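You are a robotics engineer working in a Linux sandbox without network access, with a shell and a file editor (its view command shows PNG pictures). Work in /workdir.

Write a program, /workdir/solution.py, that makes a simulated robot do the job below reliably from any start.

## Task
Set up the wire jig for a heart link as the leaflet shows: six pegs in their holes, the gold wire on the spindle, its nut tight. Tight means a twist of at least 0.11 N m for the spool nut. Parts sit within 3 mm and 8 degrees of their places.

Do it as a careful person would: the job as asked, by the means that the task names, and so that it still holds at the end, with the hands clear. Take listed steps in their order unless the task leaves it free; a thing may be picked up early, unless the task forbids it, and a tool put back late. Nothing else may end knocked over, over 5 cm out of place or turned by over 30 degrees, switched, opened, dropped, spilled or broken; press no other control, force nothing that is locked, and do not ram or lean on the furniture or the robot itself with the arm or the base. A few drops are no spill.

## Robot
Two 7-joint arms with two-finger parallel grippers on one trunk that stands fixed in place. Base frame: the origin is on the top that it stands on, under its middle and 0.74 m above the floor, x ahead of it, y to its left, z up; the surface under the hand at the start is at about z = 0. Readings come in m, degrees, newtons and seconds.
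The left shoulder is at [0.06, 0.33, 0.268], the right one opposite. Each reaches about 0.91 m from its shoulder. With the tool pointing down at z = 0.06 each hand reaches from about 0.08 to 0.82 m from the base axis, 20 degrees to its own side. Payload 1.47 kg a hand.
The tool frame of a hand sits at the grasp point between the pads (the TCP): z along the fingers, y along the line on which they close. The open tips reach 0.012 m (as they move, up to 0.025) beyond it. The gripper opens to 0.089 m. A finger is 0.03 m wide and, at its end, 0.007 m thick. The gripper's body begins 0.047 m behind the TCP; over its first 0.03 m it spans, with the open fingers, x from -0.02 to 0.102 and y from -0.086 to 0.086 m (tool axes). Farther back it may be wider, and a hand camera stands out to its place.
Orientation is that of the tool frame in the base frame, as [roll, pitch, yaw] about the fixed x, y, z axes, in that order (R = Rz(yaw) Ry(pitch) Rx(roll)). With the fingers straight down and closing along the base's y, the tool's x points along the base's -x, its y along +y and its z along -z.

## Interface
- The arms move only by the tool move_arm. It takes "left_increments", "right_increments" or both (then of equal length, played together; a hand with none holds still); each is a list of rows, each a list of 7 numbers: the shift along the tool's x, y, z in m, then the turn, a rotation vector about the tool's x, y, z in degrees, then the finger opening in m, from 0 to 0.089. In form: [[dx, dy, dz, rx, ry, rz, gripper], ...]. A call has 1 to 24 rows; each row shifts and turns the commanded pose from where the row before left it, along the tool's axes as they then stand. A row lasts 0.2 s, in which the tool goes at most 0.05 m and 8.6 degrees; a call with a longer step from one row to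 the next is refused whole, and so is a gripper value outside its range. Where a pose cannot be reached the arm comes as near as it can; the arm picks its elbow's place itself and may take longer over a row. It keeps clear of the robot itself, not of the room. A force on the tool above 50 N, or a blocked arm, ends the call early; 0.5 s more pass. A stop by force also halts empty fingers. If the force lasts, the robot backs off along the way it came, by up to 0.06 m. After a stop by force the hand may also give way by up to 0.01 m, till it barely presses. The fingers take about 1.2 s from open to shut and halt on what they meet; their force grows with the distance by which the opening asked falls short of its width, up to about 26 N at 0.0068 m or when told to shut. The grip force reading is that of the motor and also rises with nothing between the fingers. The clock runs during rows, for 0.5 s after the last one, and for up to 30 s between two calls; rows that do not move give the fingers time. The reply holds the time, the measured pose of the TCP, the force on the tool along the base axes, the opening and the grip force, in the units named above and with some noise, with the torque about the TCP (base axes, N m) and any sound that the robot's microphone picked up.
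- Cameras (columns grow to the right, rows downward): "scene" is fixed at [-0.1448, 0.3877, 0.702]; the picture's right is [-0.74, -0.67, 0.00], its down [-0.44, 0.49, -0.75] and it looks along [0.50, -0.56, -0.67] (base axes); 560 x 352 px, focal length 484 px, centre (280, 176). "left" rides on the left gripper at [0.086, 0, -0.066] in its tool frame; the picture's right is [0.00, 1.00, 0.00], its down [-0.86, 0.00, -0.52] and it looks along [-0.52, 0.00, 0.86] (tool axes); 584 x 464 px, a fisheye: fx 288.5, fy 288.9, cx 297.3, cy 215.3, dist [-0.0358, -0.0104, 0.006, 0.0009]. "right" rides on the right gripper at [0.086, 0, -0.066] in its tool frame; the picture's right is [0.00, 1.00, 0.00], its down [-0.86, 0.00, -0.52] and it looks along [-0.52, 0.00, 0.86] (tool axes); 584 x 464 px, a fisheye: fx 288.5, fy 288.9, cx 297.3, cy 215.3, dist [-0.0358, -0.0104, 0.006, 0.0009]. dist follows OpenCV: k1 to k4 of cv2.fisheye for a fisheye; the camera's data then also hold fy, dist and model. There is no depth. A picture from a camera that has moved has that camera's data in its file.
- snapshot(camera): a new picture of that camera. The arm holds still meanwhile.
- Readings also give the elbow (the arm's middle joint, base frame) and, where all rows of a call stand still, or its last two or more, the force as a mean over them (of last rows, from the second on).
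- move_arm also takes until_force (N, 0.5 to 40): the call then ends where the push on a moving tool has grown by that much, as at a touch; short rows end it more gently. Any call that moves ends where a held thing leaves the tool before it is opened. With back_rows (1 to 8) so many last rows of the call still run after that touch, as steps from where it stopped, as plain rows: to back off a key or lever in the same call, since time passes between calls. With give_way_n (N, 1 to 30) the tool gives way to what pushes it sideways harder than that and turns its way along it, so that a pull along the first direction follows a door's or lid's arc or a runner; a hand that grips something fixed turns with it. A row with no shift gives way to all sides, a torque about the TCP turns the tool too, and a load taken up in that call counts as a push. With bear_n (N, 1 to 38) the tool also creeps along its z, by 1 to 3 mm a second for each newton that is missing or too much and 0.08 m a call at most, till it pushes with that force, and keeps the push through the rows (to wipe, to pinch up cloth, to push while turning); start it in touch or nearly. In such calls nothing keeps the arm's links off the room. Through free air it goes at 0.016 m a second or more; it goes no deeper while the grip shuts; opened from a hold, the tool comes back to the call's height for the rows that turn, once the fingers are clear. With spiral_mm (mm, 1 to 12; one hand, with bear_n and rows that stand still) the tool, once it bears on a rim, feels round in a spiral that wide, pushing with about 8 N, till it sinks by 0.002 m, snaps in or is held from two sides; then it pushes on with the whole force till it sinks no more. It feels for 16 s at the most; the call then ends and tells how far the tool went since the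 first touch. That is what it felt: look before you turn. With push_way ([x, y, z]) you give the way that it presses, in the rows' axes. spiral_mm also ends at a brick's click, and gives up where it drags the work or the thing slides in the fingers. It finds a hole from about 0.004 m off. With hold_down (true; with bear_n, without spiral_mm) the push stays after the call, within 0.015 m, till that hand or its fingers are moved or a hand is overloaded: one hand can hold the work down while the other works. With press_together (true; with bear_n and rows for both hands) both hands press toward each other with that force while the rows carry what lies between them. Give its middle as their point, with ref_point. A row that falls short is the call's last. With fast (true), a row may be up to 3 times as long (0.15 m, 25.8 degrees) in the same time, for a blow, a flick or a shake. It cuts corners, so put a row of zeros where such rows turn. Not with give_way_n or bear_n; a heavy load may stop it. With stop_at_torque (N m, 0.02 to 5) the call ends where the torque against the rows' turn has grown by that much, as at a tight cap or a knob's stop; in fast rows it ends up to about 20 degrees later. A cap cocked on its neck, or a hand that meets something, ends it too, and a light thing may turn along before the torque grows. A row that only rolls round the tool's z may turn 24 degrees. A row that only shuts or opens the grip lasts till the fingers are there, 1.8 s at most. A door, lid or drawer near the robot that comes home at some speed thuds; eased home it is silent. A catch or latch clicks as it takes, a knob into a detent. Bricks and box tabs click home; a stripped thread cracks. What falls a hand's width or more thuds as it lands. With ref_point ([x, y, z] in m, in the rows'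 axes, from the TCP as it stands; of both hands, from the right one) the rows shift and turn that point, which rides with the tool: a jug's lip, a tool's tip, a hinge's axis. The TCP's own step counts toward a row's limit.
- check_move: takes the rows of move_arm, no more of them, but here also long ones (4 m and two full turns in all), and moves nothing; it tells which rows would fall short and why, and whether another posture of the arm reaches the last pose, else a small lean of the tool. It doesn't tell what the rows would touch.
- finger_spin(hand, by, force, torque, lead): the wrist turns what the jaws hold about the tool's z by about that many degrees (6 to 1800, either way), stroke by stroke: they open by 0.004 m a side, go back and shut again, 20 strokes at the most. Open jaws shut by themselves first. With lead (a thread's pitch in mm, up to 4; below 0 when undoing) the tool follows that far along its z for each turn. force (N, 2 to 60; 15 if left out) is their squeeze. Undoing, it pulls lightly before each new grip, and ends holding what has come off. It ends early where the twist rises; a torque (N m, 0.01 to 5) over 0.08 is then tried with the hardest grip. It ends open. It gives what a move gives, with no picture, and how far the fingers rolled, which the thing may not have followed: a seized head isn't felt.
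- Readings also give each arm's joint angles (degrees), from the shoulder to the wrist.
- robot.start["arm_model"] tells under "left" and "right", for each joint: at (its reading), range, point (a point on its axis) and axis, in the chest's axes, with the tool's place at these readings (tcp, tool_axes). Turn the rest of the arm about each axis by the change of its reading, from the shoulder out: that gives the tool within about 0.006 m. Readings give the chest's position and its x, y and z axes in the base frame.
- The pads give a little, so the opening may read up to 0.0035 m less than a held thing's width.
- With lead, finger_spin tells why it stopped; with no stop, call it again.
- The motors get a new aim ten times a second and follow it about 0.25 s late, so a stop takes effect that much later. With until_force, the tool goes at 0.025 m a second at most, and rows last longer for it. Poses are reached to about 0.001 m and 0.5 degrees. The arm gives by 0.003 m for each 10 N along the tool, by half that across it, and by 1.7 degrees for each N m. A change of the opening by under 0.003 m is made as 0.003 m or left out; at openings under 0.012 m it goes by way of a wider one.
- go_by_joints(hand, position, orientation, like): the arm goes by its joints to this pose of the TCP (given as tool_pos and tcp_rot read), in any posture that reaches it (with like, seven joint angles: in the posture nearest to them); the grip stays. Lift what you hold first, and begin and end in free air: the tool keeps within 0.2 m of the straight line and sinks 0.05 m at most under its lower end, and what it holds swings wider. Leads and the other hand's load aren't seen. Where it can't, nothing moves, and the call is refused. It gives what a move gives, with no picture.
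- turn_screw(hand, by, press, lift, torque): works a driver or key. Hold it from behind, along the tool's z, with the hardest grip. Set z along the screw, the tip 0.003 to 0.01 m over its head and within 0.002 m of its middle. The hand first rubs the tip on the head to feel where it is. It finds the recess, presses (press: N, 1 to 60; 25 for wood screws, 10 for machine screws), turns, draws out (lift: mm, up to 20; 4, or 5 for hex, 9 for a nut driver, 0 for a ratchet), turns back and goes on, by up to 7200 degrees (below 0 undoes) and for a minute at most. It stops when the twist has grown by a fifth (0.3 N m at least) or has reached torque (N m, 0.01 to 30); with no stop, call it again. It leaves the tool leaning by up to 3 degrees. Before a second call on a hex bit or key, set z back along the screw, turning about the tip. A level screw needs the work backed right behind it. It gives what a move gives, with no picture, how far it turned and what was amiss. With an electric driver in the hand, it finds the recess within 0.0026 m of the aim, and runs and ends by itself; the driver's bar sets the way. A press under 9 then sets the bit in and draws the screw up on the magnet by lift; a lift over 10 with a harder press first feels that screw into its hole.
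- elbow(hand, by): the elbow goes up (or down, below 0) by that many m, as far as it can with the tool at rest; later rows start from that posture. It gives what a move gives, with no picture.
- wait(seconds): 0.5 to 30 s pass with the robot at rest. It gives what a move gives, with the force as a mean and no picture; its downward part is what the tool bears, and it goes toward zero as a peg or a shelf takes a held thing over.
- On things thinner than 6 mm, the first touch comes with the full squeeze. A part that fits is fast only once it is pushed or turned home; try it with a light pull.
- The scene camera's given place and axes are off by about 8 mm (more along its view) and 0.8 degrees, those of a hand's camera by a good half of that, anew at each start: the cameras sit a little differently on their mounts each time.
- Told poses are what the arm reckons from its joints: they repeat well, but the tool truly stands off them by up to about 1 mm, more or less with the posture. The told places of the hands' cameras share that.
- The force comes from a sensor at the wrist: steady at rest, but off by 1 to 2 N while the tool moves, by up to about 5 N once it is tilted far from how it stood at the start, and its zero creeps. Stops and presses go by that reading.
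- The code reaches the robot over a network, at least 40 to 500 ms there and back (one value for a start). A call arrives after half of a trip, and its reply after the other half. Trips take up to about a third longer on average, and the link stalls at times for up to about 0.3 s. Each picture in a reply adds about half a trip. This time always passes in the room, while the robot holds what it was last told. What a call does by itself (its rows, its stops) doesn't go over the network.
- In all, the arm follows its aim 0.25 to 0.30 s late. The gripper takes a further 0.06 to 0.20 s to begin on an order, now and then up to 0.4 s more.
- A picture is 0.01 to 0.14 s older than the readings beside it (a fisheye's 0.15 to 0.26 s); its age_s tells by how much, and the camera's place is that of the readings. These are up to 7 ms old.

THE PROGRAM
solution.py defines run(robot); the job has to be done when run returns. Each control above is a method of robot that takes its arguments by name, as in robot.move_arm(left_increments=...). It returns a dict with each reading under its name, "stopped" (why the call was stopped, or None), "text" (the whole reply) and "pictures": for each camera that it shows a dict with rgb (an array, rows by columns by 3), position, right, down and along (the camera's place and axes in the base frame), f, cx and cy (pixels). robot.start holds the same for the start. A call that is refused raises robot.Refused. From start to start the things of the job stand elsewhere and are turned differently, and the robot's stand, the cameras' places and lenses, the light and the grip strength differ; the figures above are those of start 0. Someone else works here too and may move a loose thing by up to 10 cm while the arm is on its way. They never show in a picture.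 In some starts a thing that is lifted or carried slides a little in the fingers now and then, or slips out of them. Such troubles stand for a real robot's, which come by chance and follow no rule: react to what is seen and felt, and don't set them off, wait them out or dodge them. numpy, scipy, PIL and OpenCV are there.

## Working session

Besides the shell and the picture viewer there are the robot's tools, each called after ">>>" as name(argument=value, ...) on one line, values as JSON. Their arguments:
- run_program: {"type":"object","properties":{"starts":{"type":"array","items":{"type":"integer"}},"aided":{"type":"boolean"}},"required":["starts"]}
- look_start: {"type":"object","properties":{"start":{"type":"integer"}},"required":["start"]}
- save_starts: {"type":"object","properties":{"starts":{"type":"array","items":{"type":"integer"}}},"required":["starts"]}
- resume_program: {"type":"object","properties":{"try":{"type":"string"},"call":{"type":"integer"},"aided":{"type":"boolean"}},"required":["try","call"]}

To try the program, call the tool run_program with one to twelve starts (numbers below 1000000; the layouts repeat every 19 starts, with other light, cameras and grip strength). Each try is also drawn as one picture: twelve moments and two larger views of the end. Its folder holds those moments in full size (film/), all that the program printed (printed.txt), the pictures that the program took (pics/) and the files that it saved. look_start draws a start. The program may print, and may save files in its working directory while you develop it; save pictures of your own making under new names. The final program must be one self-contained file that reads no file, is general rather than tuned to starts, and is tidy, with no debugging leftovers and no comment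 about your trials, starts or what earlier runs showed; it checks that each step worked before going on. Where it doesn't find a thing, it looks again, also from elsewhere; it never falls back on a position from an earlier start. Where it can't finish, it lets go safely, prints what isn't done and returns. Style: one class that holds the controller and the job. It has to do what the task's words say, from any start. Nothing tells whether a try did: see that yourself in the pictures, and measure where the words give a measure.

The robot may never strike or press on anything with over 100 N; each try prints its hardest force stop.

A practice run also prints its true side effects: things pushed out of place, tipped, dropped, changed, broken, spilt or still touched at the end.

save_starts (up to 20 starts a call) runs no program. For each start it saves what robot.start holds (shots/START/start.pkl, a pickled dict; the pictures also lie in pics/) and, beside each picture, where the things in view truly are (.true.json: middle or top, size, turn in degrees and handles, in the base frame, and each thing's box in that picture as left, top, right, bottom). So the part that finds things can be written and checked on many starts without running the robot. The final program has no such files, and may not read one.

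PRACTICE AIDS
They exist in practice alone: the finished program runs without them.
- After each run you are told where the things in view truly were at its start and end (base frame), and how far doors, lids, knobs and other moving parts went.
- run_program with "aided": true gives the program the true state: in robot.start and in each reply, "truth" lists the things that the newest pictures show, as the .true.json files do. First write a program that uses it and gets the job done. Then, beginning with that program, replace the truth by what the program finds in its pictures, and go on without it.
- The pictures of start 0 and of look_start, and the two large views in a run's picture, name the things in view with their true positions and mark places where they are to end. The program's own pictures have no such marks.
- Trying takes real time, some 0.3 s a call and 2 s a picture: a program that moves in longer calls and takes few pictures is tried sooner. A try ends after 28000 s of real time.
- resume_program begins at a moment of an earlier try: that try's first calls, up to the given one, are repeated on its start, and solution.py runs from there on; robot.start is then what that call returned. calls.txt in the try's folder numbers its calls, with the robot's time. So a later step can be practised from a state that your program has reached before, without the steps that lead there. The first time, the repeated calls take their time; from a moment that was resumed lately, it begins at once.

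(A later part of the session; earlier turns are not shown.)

View /workdir/a.png

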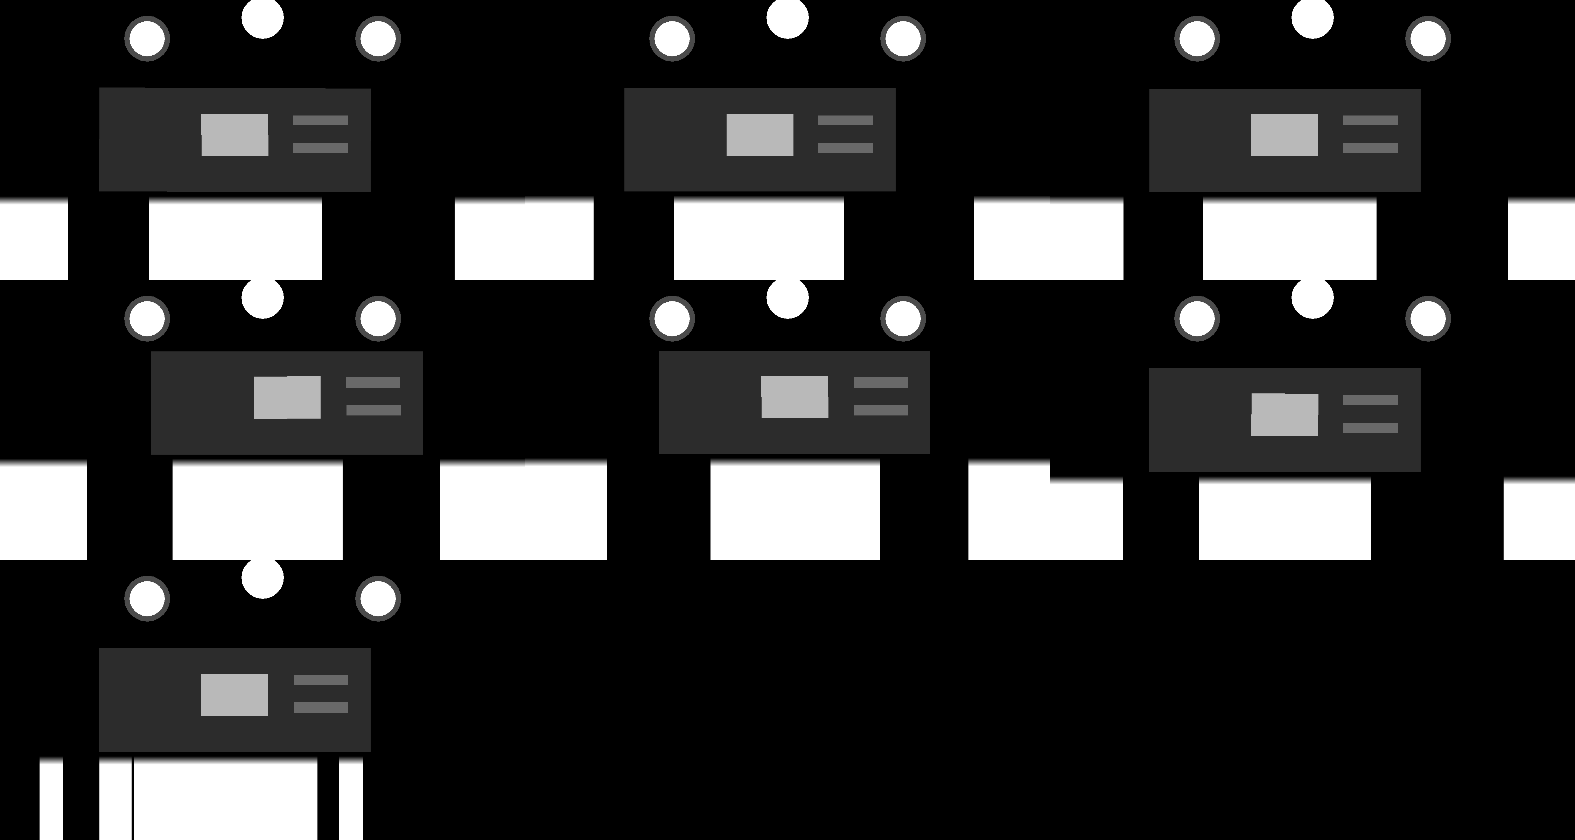

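```bash
cd /workdir && wc -l src/*.py dev/*.py && cat src/p0.py
```

```text
  423 src/p0.py
  227 src/p1.py
   37 dev/col.py
   91 dev/collect.py
   32 dev/dv.py
   29 dev/kin.py
    9 dev/t_cal.py
   11 dev/t_geo.py
   13 dev/t_leaf.py
   19 dev/t_near.py
   22 dev/t_sur.py
   26 dev/t_tune.py
  939 total
"""Sets up the wire jig for a heart link: six pegs, the spool of gold wire and its nut.

Lengths are in metres and angles in degrees. Parts are stacks of cylinders, found by colour and fitted to the edges
in the hand cameras' pictures. The jig is found by its holes, which also serve to calibrate those cameras.
"""
import collections
import functools
import itertools

import cv2
import numpy as np
from scipy.optimize import least_squares
from scipy.spatial.transform import Rotation

# Measured along a part's axis from the middle of its body: the body spans +-half and the pin lies below it.
# Fingers take it by `depth` from the top, or up to `shank` from below when the other hand is to take over.
Kind = collections.namedtuple("Kind", "name colour radius half pin bevel depth shank cylinders rings")
Part = collections.namedtuple("Part", "kind centre axis")
Step = collections.namedtuple("Step", "kind place entry")
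Grasp = collections.namedtuple("Grasp", "purpose hand position axes width gap")

LARGE = Kind("large peg", "white", 0.011, 0.008, 0.01, 0.00015, 0.012, -0.0095,
             ((0.011, -0.008, 0.008), (0.002, -0.018, -0.008)), ())
SLIM = Kind("slim peg", "brass", 0.004, 0.014, 0.01, 0.00035, 0.013, -0.003,
            ((0.004, -0.014, 0.014), (0.002, -0.024, -0.014)), ())
MEDIUM = Kind("medium peg", "black", 0.006, 0.011, 0.01, 0.00035, 0.014, -0.004,
              ((0.006, -0.011, 0.011), (0.002, -0.021, -0.011)), ())
SPOOL = Kind("spool", "pink", 0.026, 0.0195, 0.0, 0.00025, 0.02, -0.005,
             ((0.026, 0.0175, 0.0195), (0.026, -0.0195, -0.0175), (0.0215, -0.0175, 0.0175)), (0.0045, 0.0145))
NUT = Kind("spool nut", "brass", 0.0137, 0.0075, 0.0, 0.0002, 0.01, -0.003,
           ((0.0136, -0.002, 0.0075), (0.009, -0.0075, -0.002)), (0.004,))
ROD = Kind("spindle", None, 0.004, 0.026, 0.0, 0.0, 0.0, 0.0, ((0.004, -0.026, 0.026),), ())

# Heights of the surfaces, and the jig in its own frame: the origin is the middle hole, the spindle lies toward -y.
MAT, RACK, PLATE, SPINDLE_TOP = 0.009, 0.021, 0.037, 0.089
PITCH, SPINDLE = 0.014, -0.094
HOLES = PITCH * np.array([(i, j, 0) for i in range(-3, 4) for j in range(-3, 4)])
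PLATE_CORNERS = np.array([(-0.06, -0.127, 0), (0.06, -0.127, 0), (0.06, 0.063, 0), (-0.06, 0.063, 0)])

# The leaflet's steps in its order: where each part's middle ends up, and the height at which it starts to go on.
STEPS = (Step(LARGE, (PITCH, -PITCH, 0.008), PLATE), Step(LARGE, (PITCH, PITCH, 0.008), PLATE),
         Step(SLIM, (-PITCH, -PITCH, 0.014), PLATE), Step(SLIM, (-PITCH, PITCH, 0.014), PLATE),
         Step(MEDIUM, (3 * PITCH, 0, 0.011), PLATE), Step(MEDIUM, (-3 * PITCH, 0, 0.011), PLATE),
         Step(SPOOL, (0, SPINDLE, 0.0197), SPINDLE_TOP), Step(NUT, (0, SPINDLE, 0.047), SPINDLE_TOP))
NUT_TORQUE, NUT_LEAD = 0.16, 1.25

UP = np.array([0.0, 0.0, 1.0])
SIDE = {"left": 1, "right": -1}
OTHER = {"left": "right", "right": "left"}
SHOULDER = {hand: np.array([0.06, 0.33 * side, 0.268]) for hand, side in SIDE.items()}
PARKED_JOINTS = [-32, -32, 0, 145, 13, 75, -127]
OPEN, TRAVEL_HEIGHT = 0.089, 0.15
HAND_OVER = np.array([0.37, 0.0, 0.24])
MOUNT = np.r_[0.086, 0, -0.066, Rotation.from_matrix([[0, -0.856, -0.517], [1, 0, 0], [0, -0.517, 0.856]]).as_rotvec()]
MAT_TINT = np.array([-0.2, -0.05, 4.1])
MAP_CORNER, MAP_SHAPE = np.array([-0.05, -0.75]), (800, 1500)


# ---------------------------------------------------------------- geometry

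def dot(a, b):
    return (a * b).sum(-1, keepdims=True)


def unit(v):
    return v / (np.linalg.norm(v, axis=-1, keepdims=True) + 1e-12)


def apart(a, b):
    return np.linalg.norm(a - b, axis=-1)


def angle_between(a, b):
    return np.degrees(np.arccos(np.clip(a @ b, -1, 1)))


def heading(v):
    return np.degrees(np.arctan2(v[1], v[0]))


def turn(axis, degrees):
    return Rotation.from_rotvec(np.multiply(axis, degrees), degrees=True).as_matrix()


def pointing_down(yaw, lean=0.0):
    """Tool axes with the camera toward the robot at yaw 0; a lean above 0 raises the camera's side."""
    return turn(UP, yaw) @ turn([0, 1, 0], lean) @ np.diag([-1.0, 1.0, -1.0])


def placed(pose, points):
    return pose[:3] + np.asarray(points) @ turn(UP, pose[3]).T


def lattice(xs, ys, z):
    return np.stack(np.meshgrid(xs, ys, [z], indexing="ij"), -1)[:, :, 0]


def carried(held, position, axes):
    """A part given in the tool's frame, in the base frame."""
    return Part(held.kind, position + axes @ held.centre, axes @ held.axis)


def in_tool(part, position, axes):
    """A part in the tool's frame, as the closed pads centre it."""
    flat = np.array([1, 0, 1])
    return Part(part.kind, (part.centre - position) @ axes * flat, unit(part.axis @ axes * flat))


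def tool_for(held, centre, axis, near_axes):
    """The tool pose nearest to near_axes that brings the held part to this centre and axis."""
    now = near_axes @ held.axis
    axes = turn(unit(np.cross(now, axis)), angle_between(now, axis)) @ near_axes
    return centre - axes @ held.centre, axes


def rims(part):
    """Points round both ends of each of the part's cylinders."""
    across = unit(np.cross(part.axis, (0.3, 0.5, 0.7)))
    circle = Rotation.from_rotvec(np.arange(24)[:, None] * np.pi / 12 * part.axis).apply(across)
    return np.array([np.vstack([part.centre + height * part.axis + radius * circle for height in (low, high)])
                     for radius, low, high in part.kind.cylinders])


def underside(part):
    return rims(part)[..., 2].min()


# ---------------------------------------------------------------- the arms and their grippers

def winding(hand, position, axes, near=180.0):
    """How far the tool is turned from having its camera face the arm's base; the wrist's stops lie at 0 and 360."""
    _, _, z, w = Rotation.from_matrix(axes @ np.diag([-1.0, 1.0, -1.0])).as_quat()
    turned = 2 * np.degrees(np.arctan2(z, w)) - heading(position - SHOULDER[hand])
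    return near + (turned - near + 180) % 360 - 180


def strain(hand, position, axes):
    """A cost that grows as the wrist nears its stops, the shoulder or the end of its reach."""
    flange = position - 0.247 * axes[:, 2] - SHOULDER[hand]
    along = flange @ axes[:, 2]
    wrist = np.hypot(along, apart(flange, along * axes[:, 2]) - 0.076)
    wound = abs(winding(hand, position, axes) - 180)
    if wound > 168 or not 0.138 < wrist < 0.64:
        return np.inf
    return 60 * max(0.19 - wrist, 0) + 40 * max(wrist - 0.52, 0) + 0.08 * max(wound - 140, 0)


def outward(hand, position, radius):
    radial = (position - SHOULDER[hand]) * (1, 1, 0)
    return position + unit(radial) * max(radius - np.linalg.norm(radial), 0)


def tip_reach(gap):
    return np.sqrt(0.055 ** 2 - (gap / 2 - 0.009) ** 2) - 0.030


def gripper_boxes(gap):
    """Boxes in the tool's frame: fingertips, fingers and knuckles in pairs, then the body, the wrist and the camera."""
    half, tip, boxes = gap / 2, tip_reach(gap), []
    for x, y, behind, ahead in ((0.015, 0.008, 0.04, 0.0), (0.011, 0.016, 0.06, 0.016), (0.012, 0.042, 0.075, 0.04)):
        boxes.append([(-x, half, tip - behind), (x, half + y, tip - ahead)])
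        boxes.append([(-x, -half - y, tip - behind), (x, -half, tip - ahead)])
    return np.array(boxes + [[(-0.025, -0.062, -0.085), (0.04, 0.062, -0.047)],
                             [(-0.052, -0.062, -0.30), (0.045, 0.062, -0.075)],
                             [(0.04, -0.018, -0.11), (0.105, 0.018, -0.05)]])


@functools.lru_cache(maxsize=64)
def gripper_skin(gap):
    skin = []
    for k, (low, high) in enumerate(gripper_boxes(gap)):
        counts = np.ceil((high - low) / (0.003 if k < 2 else 0.007)).astype(int) + 1
        points = np.stack(np.meshgrid(*map(np.linspace, low, high, counts)), -1).reshape(-1, 3)
        skin.append(points[(np.isclose(points, low) | np.isclose(points, high)).any(1)])
    return np.vstack(skin)


def grips(part):
    """Ways to take a part: to seat it, to pass it to the other hand, or only to move it to a better place."""
    kind, centre, axis = part
    yaws = range(0, 360, 15) if abs(axis[2]) > 0.94 else (heading(axis), heading(axis) + 180)
    shank_width = 2 * max(radius for radius, low, _ in kind.cylinders if low < kind.shank)
    for yaw, lean in itertools.product(yaws, (0, -10, 10, -20, 20, -30, 30, 45, 60)):
        axes = pointing_down(yaw, lean)
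        sideways, _, along = axis @ axes
        cost, ahead = abs(lean) / 10, axes[:, 2]
        if along < (-0.9999 if kind is NUT else -0.93):
            for less in (0, 0.003):
                tip = centre + axis * (kind.half - kind.depth + less + 0.0075 * abs(sideways))
                yield cost + 700 * less, "seat", tip, axes, 2 * kind.radius
        shank = centre + axis * (kind.shank - 0.015 * abs(sideways))
        if along > 0.98:
            yield cost + 10, "pass", shank, axes, shank_width
        for depth in (0.008, 0.005, 0.003):
            if sideways < -0.98:
                yield cost + 13 - 300 * depth, "pass", shank + depth * ahead, axes, shank_width
            for shift in (0, -0.007, 0.007):
                tip = centre + axis * (0.003 if kind is NUT else 0) + depth * ahead + shift * axes[:, 0]
                yield cost + 25 - 300 * depth + 200 * abs(shift), "move", tip, axes, 2 * kind.radius
        if abs(axis[2]) > 0.94:
            for depth in (0.006, 0.004):
                yield cost + 28 - 300 * depth, "move", centre + UP * (kind.half - depth), axes, 2 * kind.radius


# ---------------------------------------------------------------- pictures

def project(view, points):
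    ray = (points - view["eye"]) @ view["axes"]
    radius = np.hypot(ray[..., 0], ray[..., 1]) + 1e-12
    angle = np.arctan2(radius, ray[..., 2])
    scale = angle * np.polyval(np.r_[view["dist"][::-1], 1.0], angle ** 2) / radius
    return ray[..., :2] * scale[..., None] * (view["f"], view["fy"]) + (view["cx"], view["cy"])


def sample(image, pixels, blend=cv2.INTER_LINEAR):
    flat = np.asarray(pixels, np.float32).reshape(-1, 2)
    values = cv2.remap(image, np.resize(flat, (len(flat) // 256 + 1, 256, 2)), None, blend)
    return values.reshape((-1,) + image.shape[2:])[:len(flat)].reshape(np.shape(pixels)[:-1] + image.shape[2:])


def seen(view, layer, points):
    return sample(view[layer], project(view, points))


def band(value, low, high, soft):
    return np.clip(np.minimum(value - low, high - value) / soft + 0.5, 0, 1)


def mounted(view, mount):
    return dict(view, eye=view["tool"] + view["tool_axes"] @ mount[:3],
                axes=view["tool_axes"] @ Rotation.from_rotvec(mount[3:6]).as_matrix())


def open_field(view):
    """The part of the picture that neither the gripper nor the lens's rim covers."""
    mask = np.zeros(view["rgb"].shape[:2], np.uint8)
    cv2.circle(mask, (int(view["cx"]), int(view["cy"])), 280, 1, -1)
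    for box in gripper_boxes(view["gap"])[:7]:
        points = np.array(list(itertools.product(*np.linspace(*box, 3).T)))
        pixels = project(view, view["tool"] + points @ view["tool_axes"].T)
        cv2.fillConvexPoly(mask, cv2.convexHull(pixels.astype(np.int32)), 0)
    return mask.astype(np.float32)


def prepared(picture, tool, tool_axes, gap, mount, mat_tint):
    """A picture with its camera's pose and a layer for each material. Colours are judged against the green mat."""
    view = mounted(dict(picture, tool=tool, tool_axes=tool_axes, gap=gap), mount)
    view["colour"] = cv2.GaussianBlur(picture["rgb"].astype(np.float32), (0, 0), 0.6)
    view["red"], view["open"] = view["colour"][..., 0].copy(), open_field(view)
    red, green, blue = np.log(cv2.GaussianBlur(view["colour"], (0, 0), 0.6) + 6).transpose(2, 0, 1)
    tint = np.dstack([red - green, blue - (red + green) / 2, (red + green + blue) / 3])
    mat = tint[(tint[..., 0] < -0.11) & (abs(tint[..., 1] + 0.05) < 0.15) & (view["open"] > 0)]
    view["mat_tint"] = np.median(mat, axis=0) if len(mat) > 3000 else mat_tint
    red, blue, light = (tint - view["mat_tint"]).astype(np.float32).transpose(2, 0, 1)
    view["green"] = band(red, -0.1, 0.1, 0.04) * band(blue, -0.2, 0.15, 0.05)
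    view["wood"] = band(red, 0.28, 9, 0.04) * band(blue, -9, -0.12, 0.05)
    view["white"] = band(red + blue / 4, 0.15, 0.27, 0.04) * band(blue, -0.2, 0.15, 0.08) * band(light, 0, 9, 0.3)
    view["pink"] = band(red + blue / 4, 0.265, 0.4, 0.04) * band(blue, -0.16, 0.15, 0.06) * band(light, 0.1, 9, 0.3)
    view["black"] = band(red, 0.09, 0.32, 0.08) * band(blue, -0.2, 0.25, 0.1) * band(light, -9, 0, 0.3)
    view["brass"] = np.maximum(band(blue, -9, -0.6, 0.2), 0.7 * band(view["colour"][..., 1], 245, 999, 10))
    return view


def consensus(views, layer, points):
    """A layer at these points, averaged over the views with most weight on the nearest."""
    weights = [seen(view, "open", points) / apart(points, view["eye"]) ** 4 for view in views]
    return sum(w * seen(view, layer, points) for view, w in zip(views, weights)) / (sum(weights) + 5)


# ---------------------------------------------------------------- the jig

def spots(view, points):
    """How much each of these points of the plate looks like a hole: dark, in a bright ring."""
    around = np.min([seen(view, "red", points + 0.005 * turn(UP, a)[0]) for a in range(0, 360, 60)], axis=0)
    return np.clip((around - seen(view, "red", points)) / (around + 10) * 2.5 - 0.25, 0, 1)


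def hole_pixels(view, pose):
    """The middles of the holes near where this pose puts them, and which of them are clearly seen."""
    steps = np.arange(-18, 19) / 3000
    offsets = lattice(steps, steps, 0.0).reshape(-1, 3)
    radius = np.linalg.norm(offsets, axis=1)
    middles = placed(pose, HOLES)
    for window in (0.006, 0.006, 0.004, 0.004):
        patch = seen(view, "red", middles[:, None] + offsets)
        ring = patch[:, (radius > 0.0042) & (radius < 0.006)]
        level = np.median(ring, axis=1) + 1
        dark = np.clip((0.9 - patch / level[:, None]) / 0.4, 0, 1) * (radius < window)
        middles = middles + dark @ offsets / (dark.sum(1, keepdims=True) + 1e-6)
    width = 2 * np.sqrt(dark.sum(1) / np.pi) / 3000
    clean = (abs(width - 0.0053) < 0.0012) & (ring.std(1) < 0.15 * level) & (seen(view, "open", middles) > 0.9)
    return project(view, middles), clean


def fit_jig(view, pose):
    """The pose (x, y, z, yaw) moved onto the holes in the view, and the number of holes that agree."""
    for _ in range(2):
        pixels, clean = hole_pixels(view, pose)
        if clean.sum() < 6:
            return pose, 0
        fit = least_squares(lambda x: (project(view, placed(x, HOLES)) - pixels)[clean].ravel(), pose,
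                            loss="cauchy", f_scale=0.5, x_scale=[1e-3, 1e-3, 1e-3, 1])
        pose = fit.x
    return pose, int((np.hypot(*fit.fun.reshape(-1, 2).T) < 0.8).sum())


def jig_merit(view, pose):
    """The evidence for a pose from the plate's rim and from the holes."""
    ends = np.roll(PLATE_CORNERS, -1, 0)
    rim, across = np.linspace(PLATE_CORNERS, ends, 14)[1:-1], np.cross(unit(ends - PLATE_CORNERS), UP) * 0.004
    inner, outer, holes = placed(pose, rim - across), placed(pose, rim + across), placed(pose, HOLES)
    a, b = seen(view, "colour", inner), seen(view, "colour", outer)
    contrast = np.clip(4 * np.abs(a - b).max(-1) / (a.mean(-1) + 10), 0, 1)
    return (((contrast - 0.5) * seen(view, "open", inner) * seen(view, "open", outer)).sum()
            + ((spots(view, holes) - 0.3) * seen(view, "open", holes)).sum())


def spot_jig(view):
    """The jig's pose, searched for in the whole view, or None."""
    step, size = 0.002, 260
    points = lattice(*(view["eye"][:2, None] + step * (np.arange(size) - size / 2)), PLATE)
    holes = cv2.dilate((spots(view, points) * seen(view, "open", points)).astype(np.float32), np.ones((2, 2)))
    holes, best = cv2.GaussianBlur(holes, (0, 0), 0.6), (0,)
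    for yaw in range(0, 90, 2):
        votes = holes
        for way in turn(UP, yaw).T[:2, :2] * PITCH / step:
            votes = sum(cv2.warpAffine(votes, np.array([[1, 0, k * way[1]], [0, 1, k * way[0]]]), (size, size))
                        for k in range(-3, 4))
        best = max(best, (votes.max(), yaw, np.unravel_index(votes.argmax(), votes.shape)))
    if best[0] < 8:
        return None
    rough, _ = fit_jig(view, np.r_[points[best[2]] - (step / 2, step / 2, 0), best[1]])
    options = [np.r_[placed(rough, (i * PITCH, j * PITCH, 0)), rough[3] + quarter]
               for i in range(-2, 3) for j in range(-2, 3) for quarter in (0, 90, -180, -90)]
    pose, count = fit_jig(view, max(options, key=lambda option: jig_merit(view, option)))
    return pose if count >= 12 and jig_merit(view, pose) > 15 and abs(pose[2] - PLATE) < 0.015 else None


def calibrated(views, mount):
    """The camera's place on its hand from views of the jig's holes, or None where these don't agree."""
    sightings = [(view, spot_jig(view)) for view in views]
    sightings = [(view, pose, *hole_pixels(view, pose)) for view, pose in sightings if pose is not None]
    if len(sightings) < 4:
        return None

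    def errors(x):
        holes = placed((x[6], x[7], PLATE, x[8]), HOLES)
        return np.concatenate([(project(mounted(view, x), holes) - pixels)[clean].ravel()
                               for view, _, pixels, clean in sightings])

    fit = least_squares(errors, np.r_[mount, sightings[0][1][[0, 1, 3]]], loss="soft_l1", f_scale=0.3,
                        x_scale=[1e-3] * 3 + [1e-2] * 3 + [1e-3, 1e-3, 1])
    return fit.x[:6] if np.percentile(abs(fit.fun), 95) < 1.8 else None


# ---------------------------------------------------------------- the map of heights, in cells of a millimetre

def cells(points):
    return ((points[..., :2] - MAP_CORNER) * 1000)[..., ::-1]


def height_at(ground, points):
    return sample(ground, cells(points), cv2.INTER_NEAREST)


def build_up(ground, points, height):
    mask = np.zeros(MAP_SHAPE, np.uint8)
    cv2.fillConvexPoly(mask, cv2.convexHull(np.round(cells(points)).astype(np.int32)), 1)
    np.maximum(ground, np.float32(height), out=ground, where=mask > 0)


def patches(mask, points):
    """The rectangles round the connected patches of a mask over these points, the largest first."""
    contours, _ = cv2.findContours(mask.astype(np.uint8), cv2.RETR_EXTERNAL, cv2.CHAIN_APPROX_SIMPLE)
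    return [cv2.boxPoints(cv2.minAreaRect(points[c[:, 0, 1], c[:, 0, 0], :2].astype(np.float32)))
            for c in sorted(contours, key=cv2.contourArea, reverse=True)]


def furniture(views, jig):
    """The map of what stays: the board, the racks on it, the leaflet that leans back behind it and the robot's feet."""
    ground = np.zeros(MAP_SHAPE, np.float32)
    xs, ys = (corner + np.arange(size) / 1000 for corner, size in zip(MAP_CORNER, MAP_SHAPE))
    points = lattice(xs[::2], ys[::2], MAT)
    green = (consensus(views, "green", points) > 0.5).astype(np.uint8)
    board = patches(cv2.morphologyEx(green, cv2.MORPH_OPEN, np.ones((7, 7))), points)
    if not board:
        raise RuntimeError("the work board isn't seen")
    build_up(ground, board[0], MAT)
    on_board = cv2.erode(ground[::2, ::2], np.ones((9, 9))) > 0
    off_jig = (abs((points - jig[:3]) @ turn(UP, jig[3]) - PLATE_CORNERS.mean(0))[..., :2] > (0.075, 0.11)).any(-1)
    wood = consensus(views, "wood", points + UP * (RACK - MAT)) * on_board * off_jig > 0.5
    for box in patches(cv2.morphologyEx(wood.astype(np.uint8), cv2.MORPH_OPEN, np.ones((6, 6))), points):
        if apart(box[0], box[2]) > 0.08:
            build_up(ground, box, RACK)
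    foot = board[0][:, 0].max() + 0.012
    covered = consensus(views, "wood", lattice([foot + 0.035], ys, 0.0)) < 0.5
    covered = cv2.dilate(covered.astype(np.uint8), np.ones((1, 61)))
    np.maximum(ground, np.clip((xs[:, None] - foot) / np.tan(np.radians(25)), 0, 0.275) * covered, out=ground)
    circle = np.array([turn(UP, a)[0] for a in range(0, 360, 15)])
    for middle in SHOULDER.values():
        build_up(ground, middle + 0.065 * circle, 0.015)
        build_up(ground, middle + 0.05 * circle, 0.4)
    build_up(ground, 0.06 * circle, 0.4)
    return ground, foot


def widened(ground, millimetres):
    size = 2 * millimetres + 1
    return cv2.dilate(ground, cv2.getStructuringElement(cv2.MORPH_ELLIPSE, (size, size)))


def clearance(ground, position, axes, *gaps):
    """The least height of the gripper above the ground."""
    points = position + np.vstack([gripper_skin(gap) for gap in gaps]) @ axes.T
    return (points[:, 2] - height_at(ground, points)).min()


def crowding(grounds, position, axes, *gaps):
    """A cost for little room round the gripper; grounds are the same map, widened more and more."""
    for ground, cost in zip(grounds, (np.inf, 5, 2, 0.7)):
        if clearance(ground, position, axes, *gaps) < 0.0008:
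            return cost
    return 0.0
```

```bash
cd /workdir && cat src/p1.py
```

```text
# ---------------------------------------------------------------- the parts

def flanks(eye, centre, axis, radius):
    """Directions across the axis, toward the eye and sideways, and the angle at which the sight grazes the wall."""
    sight = eye - centre
    radial = sight - dot(sight, axis) * axis + 1e-9
    toward = unit(radial)
    return toward, np.cross(axis, toward), np.arccos(np.minimum(radius / dot(radial, toward), 1))


def hidden(eye, points, part):
    """Which of the points the part hides from the eye."""
    result, inset = np.zeros(len(points), bool), part.kind.bevel + 1e-4
    start, sight = points - part.centre, eye - points
    height, climb = start @ part.axis, sight @ part.axis + 1e-9
    start, sight = start - height[:, None] * part.axis, sight - climb[:, None] * part.axis
    nearest = -(start * sight).sum(1) / ((sight * sight).sum(1) + 1e-12)
    for radius, low, high in part.kind.cylinders:
        crossings = np.array([low + inset - height, high - inset - height]) / climb
        enter, leave = np.clip(np.sort(crossings, axis=0), 0, 1)
        miss = np.linalg.norm(start + np.clip(nearest, enter, leave)[:, None] * sight, axis=1)
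        result |= (leave > enter) & (miss < radius - inset)
    return result


def outline(view, part, others):
    """Points on the edges of the part that the view shows, with the directions of these edges."""
    points, ways = [], []
    kind, centre, axis = part
    facing = np.sign((view["eye"] - centre) @ axis) * kind.half
    for radius, low, high in kind.cylinders + tuple((ring, facing, facing) for ring in kind.rings):
        toward, across, graze = flanks(view["eye"], centre, axis, radius)
        angles = np.linspace(0, 2 * np.pi, int(min(radius * 3000 + 4, 48)), endpoint=False)[:, None]
        bevel = kind.bevel * (high > low)
        for height in sorted({low + bevel, high - bevel}):
            points.append(centre + height * axis
                          + (radius - bevel) * (np.cos(angles) * toward + np.sin(angles) * across))
            ways.append(np.cos(angles) * across - np.sin(angles) * toward)
        heights = np.arange(low + 0.001, high - 0.0005, 0.002)[:, None]
        for angle in (graze, -graze):
            points.append(centre + heights * axis + radius * (np.cos(angle) * toward + np.sin(angle) * across))
            ways.append(np.tile(axis, (len(heights), 1)))
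    points, ways = np.vstack(points), np.vstack(ways)
    shown = seen(view, "open", points) > 0.9
    for thing in (part, *others):
        if apart(thing.centre, centre) < 0.09:
            shown &= ~hidden(view["eye"], points, thing)
    return points[shown], ways[shown]


def edges(view, points, ways, reach):
    """Across each outline point: the normal in the picture, the distance to the edge found, and its clearness."""
    pixels = project(view, points)
    tangent = unit(project(view, points + 1e-4 * ways) - pixels)
    normal = tangent[:, ::-1] * (-1, 1)
    steps = np.arange(-reach - 1.5, reach + 1.6, 0.5)
    profile = sum(sample(view["colour"], (pixels + k * tangent)[:, None] + steps[:, None] * normal[:, None])
                  for k in (-1, 0, 1)) / 3
    slope = apart(profile[:, 4:], profile[:, :-4])
    steps, rows = steps[2:-2], np.arange(len(points))
    best = np.argmax((slope * np.exp(-(steps / reach) ** 2))[:, 1:-1], axis=1) + 1
    before, peak, after = (slope[rows, best + k] for k in (-1, 0, 1))
    offset = steps[best] + 0.5 * np.clip((before - after) / (2 * np.minimum(before - 2 * peak + after, -1e-6)), -2, 2)
    return normal, offset, np.clip((peak - 2) / (3 + 0.1 * profile.mean((1, 2))), 0, 1)


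def fitted(views, part, others, spread, frame=np.eye(3), reaches=(6, 5, 4, 3, 2, 2)):
    """The part moved onto the edges in the views; spread is its freedom along (mm) and about the axes of frame."""
    total, prior = np.zeros(6), np.diag(np.r_[np.divide(spread[:3], 1000), np.radians(spread[3:])] ** -2.0)
    for reach in reaches:
        stiffness, pull = prior.copy(), -prior @ total
        for view in views:
            points, ways = outline(view, part, others)
            if len(points) < 8:
                continue
            normal, offset, clear = edges(view, points, ways, reach)
            moves = [np.broadcast_to(axis, points.shape) for axis in frame.T]
            moves += [np.cross(axis, points - part.centre) for axis in frame.T]
            slopes = dot(project(view, points + 1e-4 * np.array(moves)) - project(view, points), normal)[..., 0] * 1e4
            weighted = slopes * clear / (1 + (offset / (0.35 * reach)) ** 2)
            stiffness += weighted @ slopes.T
            pull += weighted @ offset
        step = np.linalg.solve(stiffness, pull)
        total += step
        part = Part(part.kind, part.centre + frame @ step[:3], Rotation.from_rotvec(frame @ step[3:]).apply(part.axis))
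    return part


def hits(views, part, others):
    """For each point of the part's outline, how well it lies on an edge: 0 to 1."""
    found = [np.zeros(1)]
    for view in views:
        points, ways = outline(view, part, others)
        if len(points) >= 8:
            _, offset, clear = edges(view, points, ways, 2)
            found.append(clear * np.exp(-(offset / 1.3) ** 2))
    return np.concatenate(found)


def evidence(views, part, others):
    return (hits(views, part, others) - 0.4).sum()


def silhouettes(view, kind, centres, axes, grown):
    """Sixteen pixels round the main cylinder of each of many parts, that cylinder grown or shrunk by a margin."""
    centres, axes = centres[:, None], axes[:, None]
    radius, low, high = np.add(kind.cylinders[0], (grown, -grown, grown))
    toward, across, graze = flanks(view["eye"], centres, axes, radius)
    arc, side = np.linspace(-0.8, 0.8, 5)[:, None], np.array([[-0.5], [0.0], [0.5]])
    angles = np.concatenate([graze * arc, np.pi + (np.pi - graze) * arc, graze + 0 * side, -graze + 0 * side], axis=1)
    heights = (high + low) / 2 + (high - low) / 2 * np.r_[[[-1]] * 5, [[1]] * 5, side, side]
    heights = heights * np.where(dot(view["eye"] - centres, axes) > 0, 1, -1)
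    return project(view, centres + heights * axes + radius * (np.cos(angles) * toward + np.sin(angles) * across))


def likeness(views, kind, centres, axes, margin):
    """How well parts at these poses stand out in the colour of their kind: 0 to 1."""
    total, weight = 0, 0.02
    for view in views:
        inner, outer = (silhouettes(view, kind, centres, axes, sign * margin) for sign in (-1, 1))
        shown = sample(view["open"], inner) * sample(view["open"], outer)
        shown = shown * (0.25 / apart(centres, view["eye"])[:, None]) ** 4 / 16
        a, b = sample(view["colour"], inner), sample(view["colour"], outer)
        contrast = np.clip(apart(a, b) / (4 + 0.15 * (a + b).mean(-1)), 0, 1)
        a, b = sample(view[kind.colour], inner), sample(view[kind.colour], outer)
        total = total + (shown * (0.4 * contrast + 0.2 * a + 0.4 * np.maximum(a - b, 0))).sum(1)
        weight = weight + shown.sum(1)
    return total / weight


def credit(views, part, others):
    """Outline and colour together: 0 to 2."""
    return hits(views, part, others).mean() + likeness(views, part.kind, part.centre[None], part.axis[None], 0.002)[0]


def resting_height(kind, axis, level):
    """The height of a part's middle over a surface; in a rack or the plate an upright peg has its pin in a hole."""
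    if axis[2] > 0.999 and level < RACK - 0.002:
        return level + kind.half + kind.pin
    return level + kind.half * abs(axis[2]) + kind.radius * np.hypot(axis[0], axis[1])


def seeds(views, kind, ground, points, count):
    """Places over these points where something of the kind's colour and size stands out most."""
    places, axes = [], []
    levels = height_at(ground, points)
    for axis in (UP, -UP, *turn(UP, 0)[:2], *turn(UP, 45)[:2]):
        for level in (MAT, RACK, PLATE):
            centres = points[abs(levels - level) < 0.0095] + UP * resting_height(kind, axis, level)
            top = centres + axis * (kind.half - 0.001) * (kind is SPOOL)
            centres = centres[np.maximum(*(consensus(views, kind.colour, top + (0, y * kind.radius, 0))
                                           for y in (0, 0.7))) > 0.35]
            places.append(centres)
            axes.append(np.tile(axis, (len(centres), 1)))
    places, found = np.vstack(places), []
    merit = likeness(views, kind, places, np.vstack(axes), min(0.6 * kind.radius, 0.004))
    while len(found) < count and merit.max(initial=0) > 0.4:
        found.append(places[merit.argmax()])
        merit[apart(places[:, :2], found[-1][:2]) < kind.radius + kind.half + 0.002] = 0
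    return found


def settled(views, part, others):
    """The part fitted once more, made exactly upright or level where it nearly is."""
    tilt = angle_between(part.axis * np.sign(part.axis[2]), UP)
    if tilt < 7:
        part, freedom = part._replace(axis=UP * np.sign(part.axis[2])), 0.001
    elif tilt > 82:
        part, freedom = part._replace(axis=unit(part.axis * (1, 1, 0))), 0.001
    else:
        freedom = 10
    return fitted(views, part, others, (10, 10, 0.6, freedom, freedom, 10), reaches=(4, 3, 2, 2))


def posed(views, kind, seed, ground, others):
    """The pose near the seed that explains the views best: upright, on its head, lying or leaning."""
    leaning = [turn(UP, yaw) @ turn([0, 1, 0], tilt) @ UP for tilt, step in ((20, 60), (45, 30), (68, 24))
               for yaw in range(0, 360, step)]
    attitudes = [UP, -UP] + [turn(UP, yaw)[0] for yaw in range(0, 180, 15)] + leaning
    span = np.linspace(-1, 1, 5) * (kind.radius + 0.006)
    levels = np.unique(height_at(ground, seed + lattice(span, span, 0.0)).round(3))[:3]
    axes = np.array(attitudes * len(levels))
    heights = np.array([resting_height(kind, axis, level) for level in levels for axis in attitudes])
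    sight = seed - views[0]["eye"]
    centres = seed + (heights[:, None] - seed[2]) / sight[2] * sight
    steps = lattice((-1, 0, 1), (-1, 0, 1), 0.0).reshape(-1, 3)
    for size in max(kind.radius, 0.008) * np.array([0.45, 0.35, 0.22, 0.12]):
        trials = centres[:, None] + size * steps
        merit = likeness(views, kind, trials.reshape(-1, 3), np.repeat(axes, len(steps), axis=0),
                         min(size, 0.6 * kind.radius)).reshape(len(axes), -1)
        centres = trials[np.arange(len(axes)), merit.argmax(1)]
    options = [settled(views, Part(kind, centres[k], axes[k]), others) for k in np.flatnonzero(abs(axes[:, 2]) == 1)]
    ranked = np.argsort(-merit.max(1))
    for k in [*ranked[axes[ranked, 2] == 0][:2], *ranked[:3]]:
        for axis in (axes[k], -axes[k]):
            free = fitted(views, Part(kind, centres[k], axis), others, (10, 10, 1, 12, 12, 12))
            options.append(settled(views, free, others))

    def plausibility(part):
        floating = min(abs(part.centre[2] - resting_height(kind, part.axis, level)) for level in levels)
        usual = 3 * (part.axis[2] > 0.999) + 2 * (abs(part.axis[2]) < 0.01 or abs(part.axis[2]) > 0.999)
        return evidence(views, part, others) + usual - 1500 * max(floating - 0.002, 0)

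    best = max(options, key=plausibility)
    return best._replace(axis=-best.axis) if kind is SPOOL and best.axis[2] < 0 else best


def overlap(a, b):
    return apart(a.centre, b.centre) < sum(min(part.kind.radius, part.kind.half) for part in (a, b)) + 0.001


def search(views, kind, ground, points, others, count):
    """Up to so many parts of this kind over these points, the most certain first."""
    found = []
    for seed in seeds(views, kind, ground, points, count + 3):
        showing = [view for view in views if seen(view, "open", seed[None])[0] > 0]
        nearest = sorted(showing, key=lambda view: apart(view["eye"], seed))[:3]
        if nearest:
            part = posed(nearest, kind, seed, ground, others)
            found.append((credit(nearest, part, others), part))
    parts = []
    for value, part in sorted(found, key=lambda entry: -entry[0]):
        if value > 1.2 and not any(overlap(part, other) for other in (*others, *parts)):
            parts.append(part)
    return parts[:count]
```

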